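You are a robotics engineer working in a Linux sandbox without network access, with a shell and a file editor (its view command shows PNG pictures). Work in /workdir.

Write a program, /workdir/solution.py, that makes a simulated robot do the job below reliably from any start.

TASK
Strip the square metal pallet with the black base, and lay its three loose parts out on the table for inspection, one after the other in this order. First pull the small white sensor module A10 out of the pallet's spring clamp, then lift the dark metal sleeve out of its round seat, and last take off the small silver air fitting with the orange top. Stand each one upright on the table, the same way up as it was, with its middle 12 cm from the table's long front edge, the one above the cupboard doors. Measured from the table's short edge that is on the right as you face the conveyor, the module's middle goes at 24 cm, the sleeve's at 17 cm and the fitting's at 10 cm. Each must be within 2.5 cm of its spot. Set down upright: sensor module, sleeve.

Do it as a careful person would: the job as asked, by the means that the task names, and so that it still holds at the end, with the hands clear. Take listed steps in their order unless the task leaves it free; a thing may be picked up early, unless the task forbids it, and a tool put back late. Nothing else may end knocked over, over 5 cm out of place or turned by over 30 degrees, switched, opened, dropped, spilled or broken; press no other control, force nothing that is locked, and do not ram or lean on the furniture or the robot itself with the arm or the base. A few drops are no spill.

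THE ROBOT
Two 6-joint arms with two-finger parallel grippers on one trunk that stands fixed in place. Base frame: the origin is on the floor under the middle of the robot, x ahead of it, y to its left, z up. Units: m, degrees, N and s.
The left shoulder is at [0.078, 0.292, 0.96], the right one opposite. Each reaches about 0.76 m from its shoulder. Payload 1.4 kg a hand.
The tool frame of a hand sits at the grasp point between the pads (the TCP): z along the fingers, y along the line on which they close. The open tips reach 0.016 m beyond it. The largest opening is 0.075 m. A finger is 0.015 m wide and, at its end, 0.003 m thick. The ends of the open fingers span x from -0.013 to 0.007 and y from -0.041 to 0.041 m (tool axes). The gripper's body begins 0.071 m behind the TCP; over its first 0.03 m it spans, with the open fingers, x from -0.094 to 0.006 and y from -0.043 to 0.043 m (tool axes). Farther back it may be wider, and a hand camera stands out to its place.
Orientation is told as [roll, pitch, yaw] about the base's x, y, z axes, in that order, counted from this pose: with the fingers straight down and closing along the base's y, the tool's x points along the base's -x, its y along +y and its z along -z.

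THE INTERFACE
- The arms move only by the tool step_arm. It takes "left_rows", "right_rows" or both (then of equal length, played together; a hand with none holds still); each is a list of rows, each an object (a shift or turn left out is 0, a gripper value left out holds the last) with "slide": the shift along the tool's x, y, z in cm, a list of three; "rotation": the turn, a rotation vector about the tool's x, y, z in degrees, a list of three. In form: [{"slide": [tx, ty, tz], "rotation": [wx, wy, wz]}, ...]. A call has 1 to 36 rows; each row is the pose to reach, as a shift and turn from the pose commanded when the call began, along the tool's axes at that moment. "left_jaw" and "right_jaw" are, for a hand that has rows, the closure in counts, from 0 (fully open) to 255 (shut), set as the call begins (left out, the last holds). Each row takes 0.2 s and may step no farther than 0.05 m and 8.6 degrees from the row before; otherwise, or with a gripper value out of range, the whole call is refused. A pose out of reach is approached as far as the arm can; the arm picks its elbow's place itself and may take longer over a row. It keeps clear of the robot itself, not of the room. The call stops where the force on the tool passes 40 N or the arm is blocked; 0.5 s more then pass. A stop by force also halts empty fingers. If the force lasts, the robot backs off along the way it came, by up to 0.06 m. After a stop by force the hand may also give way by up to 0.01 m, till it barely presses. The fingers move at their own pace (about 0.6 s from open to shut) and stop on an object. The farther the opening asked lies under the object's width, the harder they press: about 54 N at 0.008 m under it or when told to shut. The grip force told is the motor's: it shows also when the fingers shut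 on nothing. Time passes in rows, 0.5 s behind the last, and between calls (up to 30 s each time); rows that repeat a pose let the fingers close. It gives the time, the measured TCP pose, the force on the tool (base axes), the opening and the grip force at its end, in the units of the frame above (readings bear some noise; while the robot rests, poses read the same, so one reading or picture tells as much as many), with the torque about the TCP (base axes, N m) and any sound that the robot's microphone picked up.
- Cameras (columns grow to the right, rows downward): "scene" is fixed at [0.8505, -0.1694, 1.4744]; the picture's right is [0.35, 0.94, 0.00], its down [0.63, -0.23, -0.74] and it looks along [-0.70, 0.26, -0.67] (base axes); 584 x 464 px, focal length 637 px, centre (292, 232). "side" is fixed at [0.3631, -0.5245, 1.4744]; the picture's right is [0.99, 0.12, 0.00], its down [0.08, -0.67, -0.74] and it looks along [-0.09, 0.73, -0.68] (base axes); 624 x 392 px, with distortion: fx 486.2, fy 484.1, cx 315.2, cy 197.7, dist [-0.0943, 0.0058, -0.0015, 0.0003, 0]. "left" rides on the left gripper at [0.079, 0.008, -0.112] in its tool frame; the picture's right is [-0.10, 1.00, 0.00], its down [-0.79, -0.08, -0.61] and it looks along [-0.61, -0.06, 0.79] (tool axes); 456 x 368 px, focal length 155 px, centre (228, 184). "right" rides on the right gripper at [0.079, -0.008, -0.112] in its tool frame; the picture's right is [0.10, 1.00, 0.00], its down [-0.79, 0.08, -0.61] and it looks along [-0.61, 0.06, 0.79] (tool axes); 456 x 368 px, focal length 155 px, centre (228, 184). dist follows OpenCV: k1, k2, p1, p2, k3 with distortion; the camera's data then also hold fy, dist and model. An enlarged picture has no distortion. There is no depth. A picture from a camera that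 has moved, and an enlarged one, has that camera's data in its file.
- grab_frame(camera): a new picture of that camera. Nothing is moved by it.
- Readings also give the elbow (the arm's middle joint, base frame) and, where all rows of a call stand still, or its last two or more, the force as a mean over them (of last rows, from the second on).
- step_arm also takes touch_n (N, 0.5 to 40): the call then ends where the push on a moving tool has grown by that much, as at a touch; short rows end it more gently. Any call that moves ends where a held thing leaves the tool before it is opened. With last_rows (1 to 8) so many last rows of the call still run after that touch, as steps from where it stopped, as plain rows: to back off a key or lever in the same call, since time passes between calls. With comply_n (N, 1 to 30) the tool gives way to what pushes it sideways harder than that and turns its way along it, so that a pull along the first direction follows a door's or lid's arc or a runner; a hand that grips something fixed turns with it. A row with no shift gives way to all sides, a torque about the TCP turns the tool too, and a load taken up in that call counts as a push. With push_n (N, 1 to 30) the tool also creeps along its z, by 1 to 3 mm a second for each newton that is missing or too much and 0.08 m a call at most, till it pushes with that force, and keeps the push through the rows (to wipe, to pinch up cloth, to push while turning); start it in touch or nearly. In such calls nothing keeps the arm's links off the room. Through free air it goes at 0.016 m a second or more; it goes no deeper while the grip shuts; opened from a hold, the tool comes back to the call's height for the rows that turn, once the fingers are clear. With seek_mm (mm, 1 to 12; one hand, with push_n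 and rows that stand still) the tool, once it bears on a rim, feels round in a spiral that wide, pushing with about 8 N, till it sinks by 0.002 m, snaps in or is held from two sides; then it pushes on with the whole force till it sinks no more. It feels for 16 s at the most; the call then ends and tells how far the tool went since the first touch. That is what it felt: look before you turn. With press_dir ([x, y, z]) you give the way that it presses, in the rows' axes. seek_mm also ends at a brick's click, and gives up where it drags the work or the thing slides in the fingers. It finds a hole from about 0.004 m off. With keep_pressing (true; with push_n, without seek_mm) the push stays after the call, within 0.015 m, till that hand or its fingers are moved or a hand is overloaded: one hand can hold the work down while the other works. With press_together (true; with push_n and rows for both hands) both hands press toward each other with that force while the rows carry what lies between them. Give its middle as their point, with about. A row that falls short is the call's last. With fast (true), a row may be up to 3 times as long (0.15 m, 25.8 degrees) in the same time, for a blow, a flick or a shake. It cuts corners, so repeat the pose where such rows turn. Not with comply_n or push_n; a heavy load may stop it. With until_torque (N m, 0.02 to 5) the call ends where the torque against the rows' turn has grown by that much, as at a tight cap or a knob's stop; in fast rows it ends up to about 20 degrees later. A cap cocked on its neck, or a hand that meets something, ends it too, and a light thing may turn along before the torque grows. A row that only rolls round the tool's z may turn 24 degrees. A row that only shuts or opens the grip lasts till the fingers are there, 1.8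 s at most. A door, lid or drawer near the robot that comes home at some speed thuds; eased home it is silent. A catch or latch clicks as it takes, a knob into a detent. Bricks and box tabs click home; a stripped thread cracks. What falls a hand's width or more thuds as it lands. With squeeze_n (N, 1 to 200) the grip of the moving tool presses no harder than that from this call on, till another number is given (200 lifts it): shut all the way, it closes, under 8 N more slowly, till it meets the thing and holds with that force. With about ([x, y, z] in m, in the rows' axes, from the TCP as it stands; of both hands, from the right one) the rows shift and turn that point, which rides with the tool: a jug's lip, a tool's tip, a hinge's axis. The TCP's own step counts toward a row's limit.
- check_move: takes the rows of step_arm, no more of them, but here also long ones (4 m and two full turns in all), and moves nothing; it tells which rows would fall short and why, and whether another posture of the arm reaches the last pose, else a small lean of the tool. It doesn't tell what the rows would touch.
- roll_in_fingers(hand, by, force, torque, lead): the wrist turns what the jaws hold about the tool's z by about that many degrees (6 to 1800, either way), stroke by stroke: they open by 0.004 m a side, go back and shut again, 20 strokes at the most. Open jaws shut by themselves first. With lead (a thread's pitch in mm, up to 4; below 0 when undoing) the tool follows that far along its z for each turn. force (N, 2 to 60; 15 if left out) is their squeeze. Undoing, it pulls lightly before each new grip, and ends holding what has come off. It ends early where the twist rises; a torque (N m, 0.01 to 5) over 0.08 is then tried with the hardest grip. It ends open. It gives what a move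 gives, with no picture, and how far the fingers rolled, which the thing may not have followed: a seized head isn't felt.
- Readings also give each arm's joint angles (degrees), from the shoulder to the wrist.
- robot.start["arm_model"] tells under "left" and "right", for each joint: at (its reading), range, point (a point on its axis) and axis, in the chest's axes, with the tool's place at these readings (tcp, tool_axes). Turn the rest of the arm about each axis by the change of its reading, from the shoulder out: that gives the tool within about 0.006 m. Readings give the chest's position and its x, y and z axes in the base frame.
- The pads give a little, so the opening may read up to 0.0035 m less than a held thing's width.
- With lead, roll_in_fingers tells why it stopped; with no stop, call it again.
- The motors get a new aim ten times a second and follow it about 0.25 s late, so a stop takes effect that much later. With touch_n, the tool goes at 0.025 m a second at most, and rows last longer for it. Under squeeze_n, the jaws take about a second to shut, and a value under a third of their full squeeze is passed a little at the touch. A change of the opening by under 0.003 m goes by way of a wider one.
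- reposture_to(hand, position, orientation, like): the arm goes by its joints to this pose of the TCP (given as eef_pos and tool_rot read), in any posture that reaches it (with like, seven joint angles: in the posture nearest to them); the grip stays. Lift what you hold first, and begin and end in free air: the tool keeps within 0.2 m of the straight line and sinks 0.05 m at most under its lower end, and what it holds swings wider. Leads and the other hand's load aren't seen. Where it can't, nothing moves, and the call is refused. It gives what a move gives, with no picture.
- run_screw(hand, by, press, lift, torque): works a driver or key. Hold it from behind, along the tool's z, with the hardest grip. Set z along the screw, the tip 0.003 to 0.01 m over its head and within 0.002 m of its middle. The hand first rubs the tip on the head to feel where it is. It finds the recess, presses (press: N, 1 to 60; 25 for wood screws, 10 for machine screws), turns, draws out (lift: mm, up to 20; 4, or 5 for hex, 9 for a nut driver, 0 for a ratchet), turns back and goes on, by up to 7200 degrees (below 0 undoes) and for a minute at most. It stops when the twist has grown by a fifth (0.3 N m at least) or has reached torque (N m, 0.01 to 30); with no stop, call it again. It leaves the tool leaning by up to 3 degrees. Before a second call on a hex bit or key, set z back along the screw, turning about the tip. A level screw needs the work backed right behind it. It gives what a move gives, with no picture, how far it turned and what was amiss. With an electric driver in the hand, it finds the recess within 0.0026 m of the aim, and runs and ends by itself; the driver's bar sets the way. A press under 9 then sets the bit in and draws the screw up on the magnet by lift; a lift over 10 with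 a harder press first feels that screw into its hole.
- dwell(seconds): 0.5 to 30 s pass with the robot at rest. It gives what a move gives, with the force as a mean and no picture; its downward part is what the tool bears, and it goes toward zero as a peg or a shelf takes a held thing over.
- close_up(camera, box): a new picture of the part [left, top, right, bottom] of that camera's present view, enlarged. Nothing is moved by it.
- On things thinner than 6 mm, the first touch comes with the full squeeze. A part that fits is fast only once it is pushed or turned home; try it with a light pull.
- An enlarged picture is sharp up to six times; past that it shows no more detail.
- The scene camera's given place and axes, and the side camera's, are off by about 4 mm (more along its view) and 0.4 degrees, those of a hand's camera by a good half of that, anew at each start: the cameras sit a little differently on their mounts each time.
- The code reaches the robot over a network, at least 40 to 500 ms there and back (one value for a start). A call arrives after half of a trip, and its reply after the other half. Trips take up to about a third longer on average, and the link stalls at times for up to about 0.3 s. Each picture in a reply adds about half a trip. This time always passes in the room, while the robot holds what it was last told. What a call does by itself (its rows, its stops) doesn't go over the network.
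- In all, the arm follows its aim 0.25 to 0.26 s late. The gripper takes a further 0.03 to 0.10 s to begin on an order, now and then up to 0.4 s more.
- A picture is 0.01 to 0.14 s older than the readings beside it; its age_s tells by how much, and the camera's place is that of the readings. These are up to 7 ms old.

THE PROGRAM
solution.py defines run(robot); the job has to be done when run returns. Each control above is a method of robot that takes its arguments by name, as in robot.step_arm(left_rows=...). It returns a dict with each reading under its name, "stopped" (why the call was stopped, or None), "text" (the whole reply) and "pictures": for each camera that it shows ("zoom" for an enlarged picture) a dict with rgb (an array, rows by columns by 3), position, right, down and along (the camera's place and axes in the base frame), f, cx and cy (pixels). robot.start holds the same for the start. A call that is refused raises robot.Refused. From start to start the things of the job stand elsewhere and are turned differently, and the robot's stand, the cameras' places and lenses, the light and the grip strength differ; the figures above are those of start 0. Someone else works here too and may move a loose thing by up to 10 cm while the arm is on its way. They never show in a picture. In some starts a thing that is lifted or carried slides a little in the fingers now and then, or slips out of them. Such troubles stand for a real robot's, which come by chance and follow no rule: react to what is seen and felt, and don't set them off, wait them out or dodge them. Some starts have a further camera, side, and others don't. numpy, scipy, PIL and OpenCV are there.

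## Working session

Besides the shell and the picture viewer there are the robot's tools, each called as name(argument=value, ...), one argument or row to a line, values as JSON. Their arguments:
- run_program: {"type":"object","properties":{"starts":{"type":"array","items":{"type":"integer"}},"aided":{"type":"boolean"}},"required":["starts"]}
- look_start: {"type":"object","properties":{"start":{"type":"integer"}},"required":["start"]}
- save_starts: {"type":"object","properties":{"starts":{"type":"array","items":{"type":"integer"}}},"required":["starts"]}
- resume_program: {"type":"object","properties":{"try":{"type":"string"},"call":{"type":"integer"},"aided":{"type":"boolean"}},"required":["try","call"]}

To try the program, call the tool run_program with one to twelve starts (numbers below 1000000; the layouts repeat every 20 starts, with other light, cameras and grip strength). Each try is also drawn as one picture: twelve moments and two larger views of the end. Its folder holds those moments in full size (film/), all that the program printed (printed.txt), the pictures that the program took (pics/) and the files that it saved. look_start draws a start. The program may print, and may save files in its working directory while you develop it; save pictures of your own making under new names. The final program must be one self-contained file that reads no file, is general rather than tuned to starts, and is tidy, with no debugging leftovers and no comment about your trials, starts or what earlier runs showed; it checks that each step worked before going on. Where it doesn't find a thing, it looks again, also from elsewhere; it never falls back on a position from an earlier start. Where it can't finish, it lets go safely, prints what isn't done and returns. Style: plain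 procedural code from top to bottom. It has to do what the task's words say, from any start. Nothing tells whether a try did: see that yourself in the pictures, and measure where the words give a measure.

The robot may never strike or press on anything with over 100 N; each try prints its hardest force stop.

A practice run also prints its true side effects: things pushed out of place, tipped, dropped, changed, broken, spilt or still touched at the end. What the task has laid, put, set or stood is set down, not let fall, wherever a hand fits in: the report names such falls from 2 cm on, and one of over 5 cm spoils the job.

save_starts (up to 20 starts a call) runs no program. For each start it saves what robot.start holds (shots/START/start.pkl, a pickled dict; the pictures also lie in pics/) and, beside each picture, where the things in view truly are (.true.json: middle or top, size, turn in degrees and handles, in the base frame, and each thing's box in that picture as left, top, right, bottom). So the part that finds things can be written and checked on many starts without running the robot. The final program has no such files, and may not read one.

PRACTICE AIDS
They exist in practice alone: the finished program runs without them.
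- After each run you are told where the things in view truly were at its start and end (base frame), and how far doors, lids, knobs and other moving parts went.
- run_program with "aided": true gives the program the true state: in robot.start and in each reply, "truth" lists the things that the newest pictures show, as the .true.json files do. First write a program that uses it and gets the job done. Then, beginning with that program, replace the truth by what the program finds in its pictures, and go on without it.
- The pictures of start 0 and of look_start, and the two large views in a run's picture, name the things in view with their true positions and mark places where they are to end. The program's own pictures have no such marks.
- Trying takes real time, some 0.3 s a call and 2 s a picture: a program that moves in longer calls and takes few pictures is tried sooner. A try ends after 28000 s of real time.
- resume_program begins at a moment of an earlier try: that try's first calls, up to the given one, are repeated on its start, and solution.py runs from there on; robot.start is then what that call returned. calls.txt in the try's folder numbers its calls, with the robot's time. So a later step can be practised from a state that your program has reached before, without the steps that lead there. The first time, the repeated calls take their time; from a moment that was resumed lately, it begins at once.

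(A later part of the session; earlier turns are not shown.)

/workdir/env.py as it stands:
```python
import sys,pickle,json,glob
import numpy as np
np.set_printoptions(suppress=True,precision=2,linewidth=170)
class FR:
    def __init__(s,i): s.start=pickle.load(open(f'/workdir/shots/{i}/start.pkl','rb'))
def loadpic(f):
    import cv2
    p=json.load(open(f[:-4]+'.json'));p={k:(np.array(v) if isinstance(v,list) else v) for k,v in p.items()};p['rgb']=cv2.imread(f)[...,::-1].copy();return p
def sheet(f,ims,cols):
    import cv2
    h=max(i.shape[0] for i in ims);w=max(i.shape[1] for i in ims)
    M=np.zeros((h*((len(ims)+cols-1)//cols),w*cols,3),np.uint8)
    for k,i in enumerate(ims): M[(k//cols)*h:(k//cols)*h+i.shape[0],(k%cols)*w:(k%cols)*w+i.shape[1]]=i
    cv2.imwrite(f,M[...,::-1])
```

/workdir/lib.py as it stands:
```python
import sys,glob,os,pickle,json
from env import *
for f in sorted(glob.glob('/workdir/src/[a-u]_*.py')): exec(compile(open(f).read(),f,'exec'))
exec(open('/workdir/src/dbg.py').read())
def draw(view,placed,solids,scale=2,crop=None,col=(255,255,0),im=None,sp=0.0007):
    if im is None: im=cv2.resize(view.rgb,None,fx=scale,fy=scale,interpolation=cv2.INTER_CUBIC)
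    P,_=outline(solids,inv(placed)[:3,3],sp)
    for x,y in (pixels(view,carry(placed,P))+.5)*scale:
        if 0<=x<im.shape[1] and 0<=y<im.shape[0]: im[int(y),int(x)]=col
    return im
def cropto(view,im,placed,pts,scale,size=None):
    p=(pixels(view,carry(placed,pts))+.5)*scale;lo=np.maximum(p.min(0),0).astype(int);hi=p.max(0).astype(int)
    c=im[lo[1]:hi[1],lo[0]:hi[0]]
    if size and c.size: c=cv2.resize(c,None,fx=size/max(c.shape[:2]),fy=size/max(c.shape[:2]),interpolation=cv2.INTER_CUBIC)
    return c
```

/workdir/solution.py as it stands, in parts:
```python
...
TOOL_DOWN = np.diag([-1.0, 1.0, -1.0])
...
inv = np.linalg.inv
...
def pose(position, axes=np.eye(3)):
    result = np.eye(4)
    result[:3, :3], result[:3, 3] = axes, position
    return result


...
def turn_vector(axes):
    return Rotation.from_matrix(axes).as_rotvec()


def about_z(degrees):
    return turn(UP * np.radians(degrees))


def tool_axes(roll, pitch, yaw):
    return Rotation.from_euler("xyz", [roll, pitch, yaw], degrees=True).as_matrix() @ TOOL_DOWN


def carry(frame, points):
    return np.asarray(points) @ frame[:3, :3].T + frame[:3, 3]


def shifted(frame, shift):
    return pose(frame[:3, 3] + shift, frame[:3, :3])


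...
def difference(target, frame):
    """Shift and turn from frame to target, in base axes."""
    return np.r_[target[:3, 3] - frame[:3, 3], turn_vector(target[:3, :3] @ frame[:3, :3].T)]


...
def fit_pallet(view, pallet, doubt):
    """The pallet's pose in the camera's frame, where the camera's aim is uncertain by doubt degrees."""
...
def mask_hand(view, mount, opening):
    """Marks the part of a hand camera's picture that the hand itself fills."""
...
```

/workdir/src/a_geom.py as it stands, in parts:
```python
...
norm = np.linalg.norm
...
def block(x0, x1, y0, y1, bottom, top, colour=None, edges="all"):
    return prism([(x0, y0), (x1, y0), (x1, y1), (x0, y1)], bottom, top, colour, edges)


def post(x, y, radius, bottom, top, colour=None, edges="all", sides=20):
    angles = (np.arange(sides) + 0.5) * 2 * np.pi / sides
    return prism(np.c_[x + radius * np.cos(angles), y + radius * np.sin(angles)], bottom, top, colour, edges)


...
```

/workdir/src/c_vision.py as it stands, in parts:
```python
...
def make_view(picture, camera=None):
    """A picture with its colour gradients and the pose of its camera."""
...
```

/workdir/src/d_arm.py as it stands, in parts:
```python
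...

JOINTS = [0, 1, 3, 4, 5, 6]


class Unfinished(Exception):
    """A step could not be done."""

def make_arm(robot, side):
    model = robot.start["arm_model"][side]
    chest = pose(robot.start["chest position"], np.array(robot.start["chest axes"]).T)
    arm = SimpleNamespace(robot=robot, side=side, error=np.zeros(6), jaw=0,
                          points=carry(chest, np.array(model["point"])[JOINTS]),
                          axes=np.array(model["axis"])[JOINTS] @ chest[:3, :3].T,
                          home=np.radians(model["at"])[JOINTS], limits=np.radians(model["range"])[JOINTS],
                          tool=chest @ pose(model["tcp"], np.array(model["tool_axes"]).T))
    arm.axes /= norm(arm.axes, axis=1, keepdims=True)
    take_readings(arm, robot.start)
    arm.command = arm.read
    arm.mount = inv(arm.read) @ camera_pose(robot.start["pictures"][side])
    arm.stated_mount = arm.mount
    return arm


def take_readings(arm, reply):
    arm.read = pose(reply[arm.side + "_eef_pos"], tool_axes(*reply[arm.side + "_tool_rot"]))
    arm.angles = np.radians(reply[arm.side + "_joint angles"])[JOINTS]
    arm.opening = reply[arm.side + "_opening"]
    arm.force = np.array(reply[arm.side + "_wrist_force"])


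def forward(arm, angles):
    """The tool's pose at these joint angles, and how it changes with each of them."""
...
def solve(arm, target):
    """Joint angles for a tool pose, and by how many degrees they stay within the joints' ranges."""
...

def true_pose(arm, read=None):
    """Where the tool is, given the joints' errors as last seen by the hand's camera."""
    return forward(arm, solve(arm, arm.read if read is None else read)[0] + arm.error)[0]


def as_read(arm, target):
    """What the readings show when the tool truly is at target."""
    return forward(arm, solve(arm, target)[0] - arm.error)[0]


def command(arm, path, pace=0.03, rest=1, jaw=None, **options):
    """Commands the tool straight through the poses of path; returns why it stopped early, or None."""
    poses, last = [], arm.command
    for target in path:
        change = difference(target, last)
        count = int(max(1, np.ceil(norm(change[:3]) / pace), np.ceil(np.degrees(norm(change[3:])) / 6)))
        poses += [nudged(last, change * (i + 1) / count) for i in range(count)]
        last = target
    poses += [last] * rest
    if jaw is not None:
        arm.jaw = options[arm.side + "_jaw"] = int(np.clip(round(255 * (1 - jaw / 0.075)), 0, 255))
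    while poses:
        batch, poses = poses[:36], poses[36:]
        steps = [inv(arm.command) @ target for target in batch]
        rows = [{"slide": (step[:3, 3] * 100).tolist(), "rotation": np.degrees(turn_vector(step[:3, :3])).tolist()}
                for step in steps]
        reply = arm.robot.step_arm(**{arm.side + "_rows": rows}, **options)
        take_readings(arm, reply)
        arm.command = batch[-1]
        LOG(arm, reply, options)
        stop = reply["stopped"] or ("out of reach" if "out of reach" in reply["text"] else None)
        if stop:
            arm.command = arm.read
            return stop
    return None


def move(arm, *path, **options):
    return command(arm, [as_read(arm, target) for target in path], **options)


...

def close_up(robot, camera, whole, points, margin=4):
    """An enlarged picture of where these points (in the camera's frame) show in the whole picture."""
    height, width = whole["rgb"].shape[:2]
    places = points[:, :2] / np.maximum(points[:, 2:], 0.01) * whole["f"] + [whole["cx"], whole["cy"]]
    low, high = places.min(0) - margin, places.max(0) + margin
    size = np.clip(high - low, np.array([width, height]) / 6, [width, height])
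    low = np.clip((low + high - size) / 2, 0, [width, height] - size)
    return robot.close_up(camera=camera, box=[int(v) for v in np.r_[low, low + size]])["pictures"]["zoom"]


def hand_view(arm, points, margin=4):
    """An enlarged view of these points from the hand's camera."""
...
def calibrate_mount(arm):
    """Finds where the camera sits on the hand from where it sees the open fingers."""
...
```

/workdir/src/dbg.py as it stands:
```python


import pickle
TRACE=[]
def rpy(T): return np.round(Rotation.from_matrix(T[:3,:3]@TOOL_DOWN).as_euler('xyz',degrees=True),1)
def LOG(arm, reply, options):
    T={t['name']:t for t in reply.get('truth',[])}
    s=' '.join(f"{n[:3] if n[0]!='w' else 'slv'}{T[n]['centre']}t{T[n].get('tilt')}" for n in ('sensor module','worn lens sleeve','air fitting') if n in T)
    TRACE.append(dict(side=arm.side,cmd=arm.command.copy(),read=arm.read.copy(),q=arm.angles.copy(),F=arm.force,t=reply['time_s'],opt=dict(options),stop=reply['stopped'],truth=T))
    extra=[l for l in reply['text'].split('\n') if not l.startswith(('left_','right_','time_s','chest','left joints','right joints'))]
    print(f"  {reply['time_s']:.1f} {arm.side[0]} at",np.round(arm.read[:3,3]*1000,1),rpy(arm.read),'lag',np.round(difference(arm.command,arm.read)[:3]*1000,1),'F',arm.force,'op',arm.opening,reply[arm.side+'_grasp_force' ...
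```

```bash
cd /workdir; cat > m2.py <<'EOF'
from lib import *
V=pickle.load(open('views.pkl','rb'))
MOD=[block(-41,-19,-21,13,59,60.6),block(-40.5,-19.7,-20.5,12.5,60.6,70.5),post(-30,-8.2,8.3,70.5,72.5),post(-30,-8.2,4.6,72.5,86),block(-42,-18.4,-25,-22,59,65),block(-42,-18.4,14,17,59,65)]
fs=['002_start0/pics/002','002_start0/pics/003','003_start1/pics/008','003_start1/pics/011','003_start1/pics/021','003_start1/pics/025','003_start1/pics/028','003_start1/pics/014','003_start3/pics/005','003_start1/pics/003']
ims=[]
box=[(x,y,z) for x in(-.046,-.014) for y in(-.03,.022) for z in(.058,.088)]
for f in fs:
    f='runs/'+f+'_zoom.png';v=make_view(loadpic(f));pl=V[f]
    s=8 if v.f/norm(pl[:3,3])<2500 else 4
    raw=cv2.resize(v.rgb,None,fx=s,fy=s,interpolation=cv2.INTER_CUBIC)
    ims.append(cropto(v,raw,pl,box,s,380))
sheet('v1.png',ims,5)
EOF
python m2.py
```

```text
(no output)
```

View /workdir/v1.png

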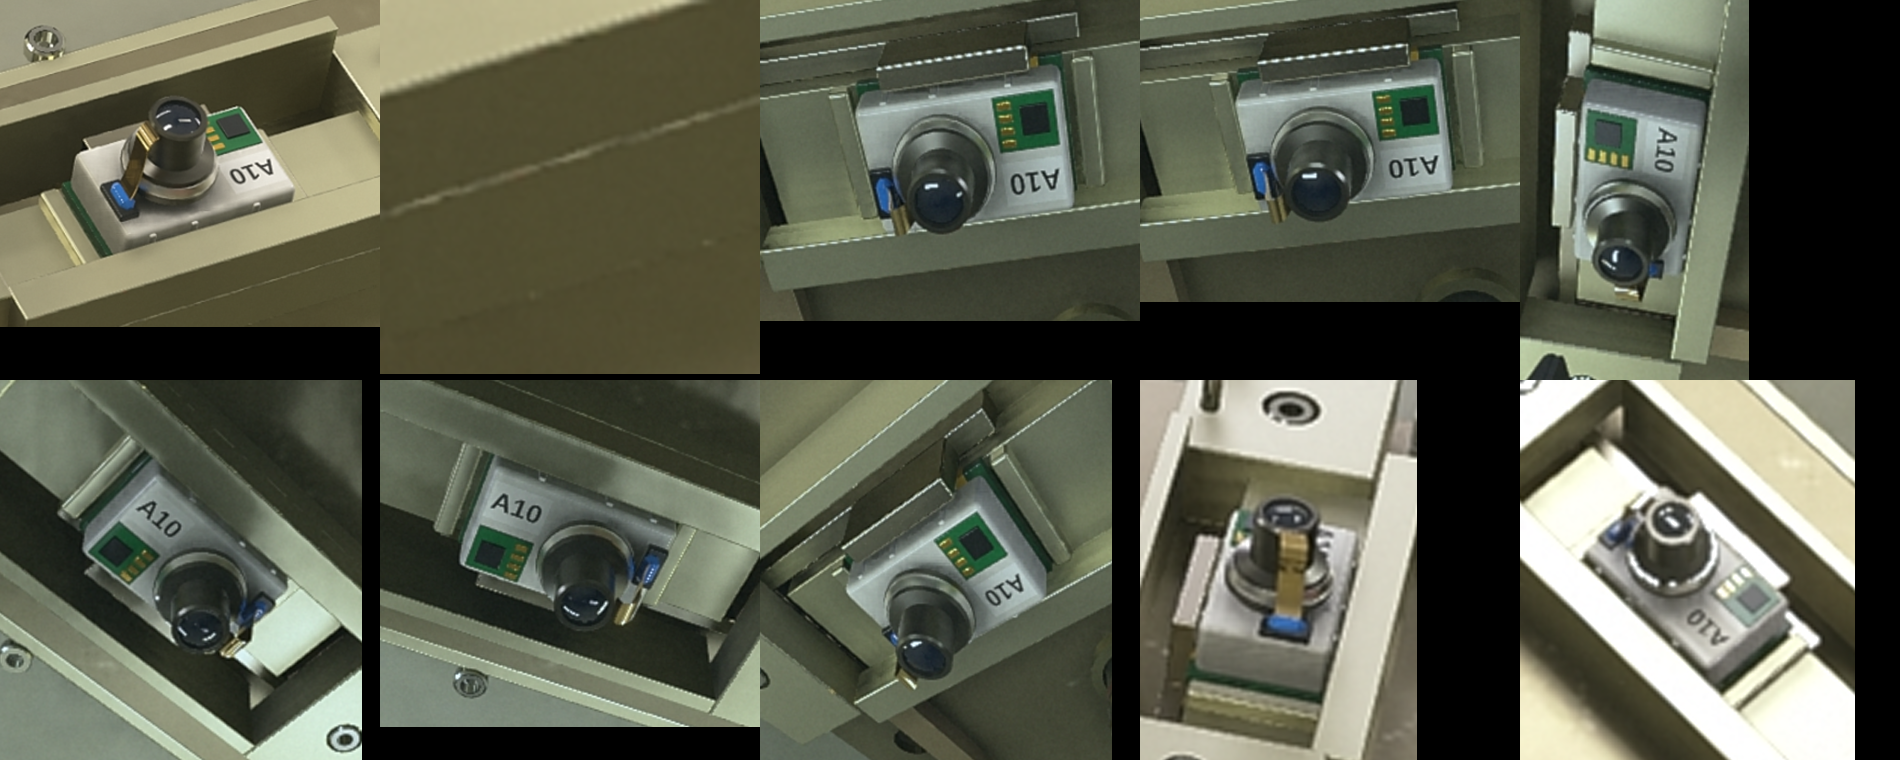

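```bash
cd /workdir; python - <<'EOF'
s=open('src/d_arm.py').read()
a=s.index('def true_pose');b=s.index('def close_up')
new='''def true_pose(arm, read=None):
    """Where the tool is, given the joints' errors as last seen by the hand's camera."""
    return forward(arm, (arm.angles if read is None else solve(arm, read)[0]) + arm.error)[0]


def reachable(arm, *targets):
    return all(solve(arm, target)[1] > JOINT_MARGIN + np.degrees(np.abs(arm.error[3])) for target in targets)


def send(arm, poses, jaw=None, **options):
    """Commands the tool through these poses, one a row; returns why it stopped early, or None."""
    if jaw is not None:
        options[arm.side + "_jaw"] = int(np.clip(round(255 * (1 - jaw / WIDEST)), 0, 255))
    for first in range(0, len(poses), 36):
        steps = [inv(arm.command) @ target for target in poses[first:first + 36]]
        rows = [{"slide": (step[:3, 3] * 100).tolist(), "rotation": np.degrees(turn_vector(step[:3, :3])).tolist()}
                for step in steps]
        reply = arm.robot.step_arm(**{arm.side + "_rows": rows}, **options)
        take_readings(arm, reply)
        arm.command = arm.command @ steps[-1]
        LOG(arm, reply, options)
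        stop = reply["stopped"] or ("out of reach" if "out of reach" in reply["text"] else None)
        if stop:
            arm.command = arm.read
            return stop
    return None


def move(arm, *path, pace=0.025, learn=True, **options):
    """Takes the tool through the true poses of path, leading each joint by the lag that its friction causes."""
    poses, angles, way = [], arm.angles, np.zeros(6)
    for target in path:
        goal, margin = solve(arm, target)
        if margin < -3:
            raise Unfinished("a pose is out of the arm's reach")
        span = goal - arm.error - angles
        change = difference(target, forward(arm, angles + arm.error)[0])
        count = int(np.ceil(max(norm(change[:3]) / pace, np.degrees(norm(change[3:])) / 4, np.degrees(np.abs(span).max()) / 5, 1)))
        way = np.clip(np.degrees(span) / 0.2, -1, 1)
        lead = (arm.lag[1] * (1 + way) + arm.lag[0] * (1 - way)) / 2
        aims = np.clip(angles + lead + np.outer(np.arange(1, count + 1) / count, span), *(arm.limits + [0.005, -0.005]).T)
        poses += [forward(arm, aim)[0] for aim in aims]
        angles = angles + span
    stop = send(arm, poses + poses[-1:], **options)
    if learn and not stop:
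        for lag, moved in zip(arm.lag, (way == -1, way == 1)):
            lag += 0.5 * moved * (np.clip(aims[-1] - arm.angles, -0.03, 0.03) - lag)
    return stop


def settle(arm, target, within=0.001):
    """Works against the joints' friction until the tool is at target."""
    for _ in range(6):
        miss = difference(target, true_pose(arm))
        if (norm(miss[:3]) < within and np.degrees(norm(miss[3:])) < 1) or move(arm, target):
            break
    return norm(difference(target, true_pose(arm))[:3])


def set_jaws(arm, opening, **options):
    return send(arm, [arm.command] * 4, jaw=opening, **options)


'''
s=s[:a]+new+s[b:]
s=s.replace("JOINTS = [0, 1, 3, 4, 5, 6]\n","JOINTS = [0, 1, 3, 4, 5, 6]\nJOINT_MARGIN = 2.0\nPLAY = np.radians([0.15, 0.7, 0.45, 0.45, 0.35, 0.2])\nWIDEST = 0.075\n")
s=s.replace("error=np.zeros(6), jaw=0,","error=np.zeros(6), lag=[-PLAY, PLAY.copy()],")
s=s.replace('''    arm.angles = np.radians(reply[arm.side + "_joint angles"])[JOINTS]
''','''    arm.angles = np.radians(reply[arm.side + "_joint angles"])[JOINTS]
    arm.angles = solve(arm, arm.read)[0]
''')
open('src/d_arm.py','w').write(s)
EOF
cat > src/dbg.py <<'EOF'


import pickle
TRACE=[]
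TRUTH={}
SHORT={'sensor module':'mod','worn lens sleeve':'slv','air fitting':'fit','workpiece pallet':'pal'}
def rpy(T): return np.round(Rotation.from_matrix(T[:3,:3]@TOOL_DOWN).as_euler('xyz',degrees=True),1)
def mm(d): return np.round(np.asarray(d)*[1000,1000,1000,57.3,57.3,57.3][:len(d)],1)
def note_truth(reply):
    s=''
    for t in reply.get('truth',[]):
        n=t['name']
        if 'centre' not in t or (n in SHORT and t['centre'][1]>.45) or 'moves' in t: continue
        o=TRUTH.get(n)
        if o is not None and norm(np.array(o['centre'])-t['centre'])>.15 and n not in SHORT: continue
        if o is not None and (o['centre']!=t['centre'] or o.get('tilt')!=t.get('tilt') or o.get('yaw')!=t.get('yaw')):
            s+=f" {SHORT.get(n,n)}{[int(round(v*1000)) for v in t['centre']]}t{t.get('tilt')}y{t.get('yaw')}"
        TRUTH[n]=t
    return s
def LOG(arm, reply, options):
    s=note_truth(reply)
    TRACE.append(dict(side=arm.side,cmd=arm.command.copy(),read=arm.read.copy(),true=true_pose(arm),q=arm.angles.copy(),F=arm.force,t=reply['time_s'],opt=dict(options),stop=reply['stopped'],truth=dict(TRUTH),op=arm.opening))
    extra=[l for l in reply['text'].split('\n') if not l.startswith(('left_','right_','time_s','chest','left joints','right joints'))]
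    print(f"  {reply['time_s']:.1f} {arm.side[0]}",mm(true_pose(arm)[:3,3]),rpy(true_pose(arm)),'lag',mm(difference(arm.command,arm.read)[:3]),'op',round(arm.opening*1000,1),s,extra or '')
EOF
cat > src/v2.py <<'EOF'


def sight_pallet(arm, pallet, doubt):
    corners=carry(pallet,[(x,y,z) for x in(-.08,.08) for y in(-.08,.08) for z in(.045,.07)])
    view=hand_view(arm,corners,margin=4+doubt)
    mask_hand(view,arm.mount,arm.opening)
    placed,quality=fit_pallet(view,pallet,doubt)
    tool=pallet@inv(placed)@inv(arm.mount)
    print('sight',round(quality,2),'change',mm(difference(tool,true_pose(arm,view.read))))
    if quality>0.35: arm.error=solve(arm,tool)[0]-solve(arm,view.read)[0]
    return quality

def tp():
    t=TRUTH['workpiece pallet'];return pose([*t['centre'][:2],.8],about_z(t['yaw']+90))

def run(robot):
    try: run2(robot)
    finally:
        pickle.dump(TRACE,open('trace.pkl','wb'));print('\n'*60)

def run2(robot):
    np.set_printoptions(suppress=True)
    note_truth(robot.start)
    pallet=pallet0=tp();c=pallet[:3,3]
    L=make_arm(robot,'left');R=make_arm(robot,'right')
    move(R,pose([.25,-.40,1.0],tool_axes(0,0,0)))
    move(L,pose([c[0]-.1,c[1]+.15,.97],tool_axes(0,-10,0)))
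    calibrate_mount(L)
    move(L,pose([c[0],c[1],.95],tool_axes(0,-12,0)))
    sight_pallet(L,tp(),8)
    jobs=[('sensor module',(-.034,-.004,.082),-8,0,.046,(-.05,-.13),-15,.059,(-.030,-.004)),('worn lens sleeve',(.021,.012,.070),-30,-25,.035,(-.05,-.20),-45,.047,(.021,.012)),('air fitting',(.0503,.05,.0685),-35,-30,.035,(-.05,-.27),-50,.047,(.0503,.05))]
    for name,at,pitch,yaw,op,goal,gyaw,foot,mid in jobs:
        print('==',name)
        for k in range(3):
            pallet=tp()
            p=carry(pallet,at)
            if name!='sensor module': p=p-about_z(yaw)@[.0065,0,0]
            grasp=pose(p,tool_axes(0,pitch,yaw))
            move(L,shifted(grasp,[0,0,.045]),jaw=op)
            if not np.allclose(tp(),pallet): continue
            sight_pallet(L,pallet,4)
            move(L,shifted(grasp,[0,0,.022]),pace=.008);print('miss',mm(difference(shifted(grasp,[0,0,.022]),true_pose(L))))
            settle(L,shifted(grasp,[0,0,.022]),.0015)
            if np.allclose(tp(),pallet): break
        move(L,shifted(grasp,[0,0,.003]),pace=.005);print('miss',mm(difference(shifted(grasp,[0,0,.003]),true_pose(L))))
        settle(L,grasp)
        print('grasp miss',mm(difference(grasp,true_pose(L))))
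        set_jaws(L,0,squeeze_n=30)
        held=inv(true_pose(L))@pose(carry(pallet,[mid[0],mid[1],foot]))
        tips=lambda: carry(true_pose(L),[(x,y,z) for x in(-.025,.02) for y in(-.03,.03) for z in(-.01,.03)])
        def inhand():
            print('inhand',mm(carry(inv(true_pose(L)),TRUTH[name]['centre'])),TRUTH[name]['tilt'])
        inhand()
        move(L,shifted(true_pose(L),[0,0,.012]),pace=.004,learn=False);inhand()
        move(L,shifted(grasp,[0,0,.045]),pace=.012);inhand()
        hand_view(L,tips())
        spot=pose(carry(pallet0,[goal[0],goal[1],0]),about_z(gyaw-yaw))@inv(held)
        move(L,shifted(spot,[0,0,.085]),pace=.02);inhand()
        move(L,shifted(spot,[0,0,.015]),pace=.015);inhand()
        hand_view(L,tips())
        for k in range(14):
            z=L.read[2,3]
            send(L,[shifted(L.command,[0,0,-.003])])
            if k>2 and z-L.read[2,3]<.0008: break
        inhand()
        print('down miss',mm(difference(spot,true_pose(L))))
        send(L,[shifted(L.command,[0,0,.004])])
        set_jaws(L,L.opening+.012)
        move(L,shifted(true_pose(L),[0,0,.03]),pace=.008)
        move(L,shifted(spot,[0,0,.085]))
    print('goals',[mm(carry(pallet0,[*j[5],0])[:2]) for j in jobs])
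EOF
cat src/[a-d]_*.py src/dbg.py src/v2.py > solution.py; python -c "import solution"
```

```text
(no output)
```

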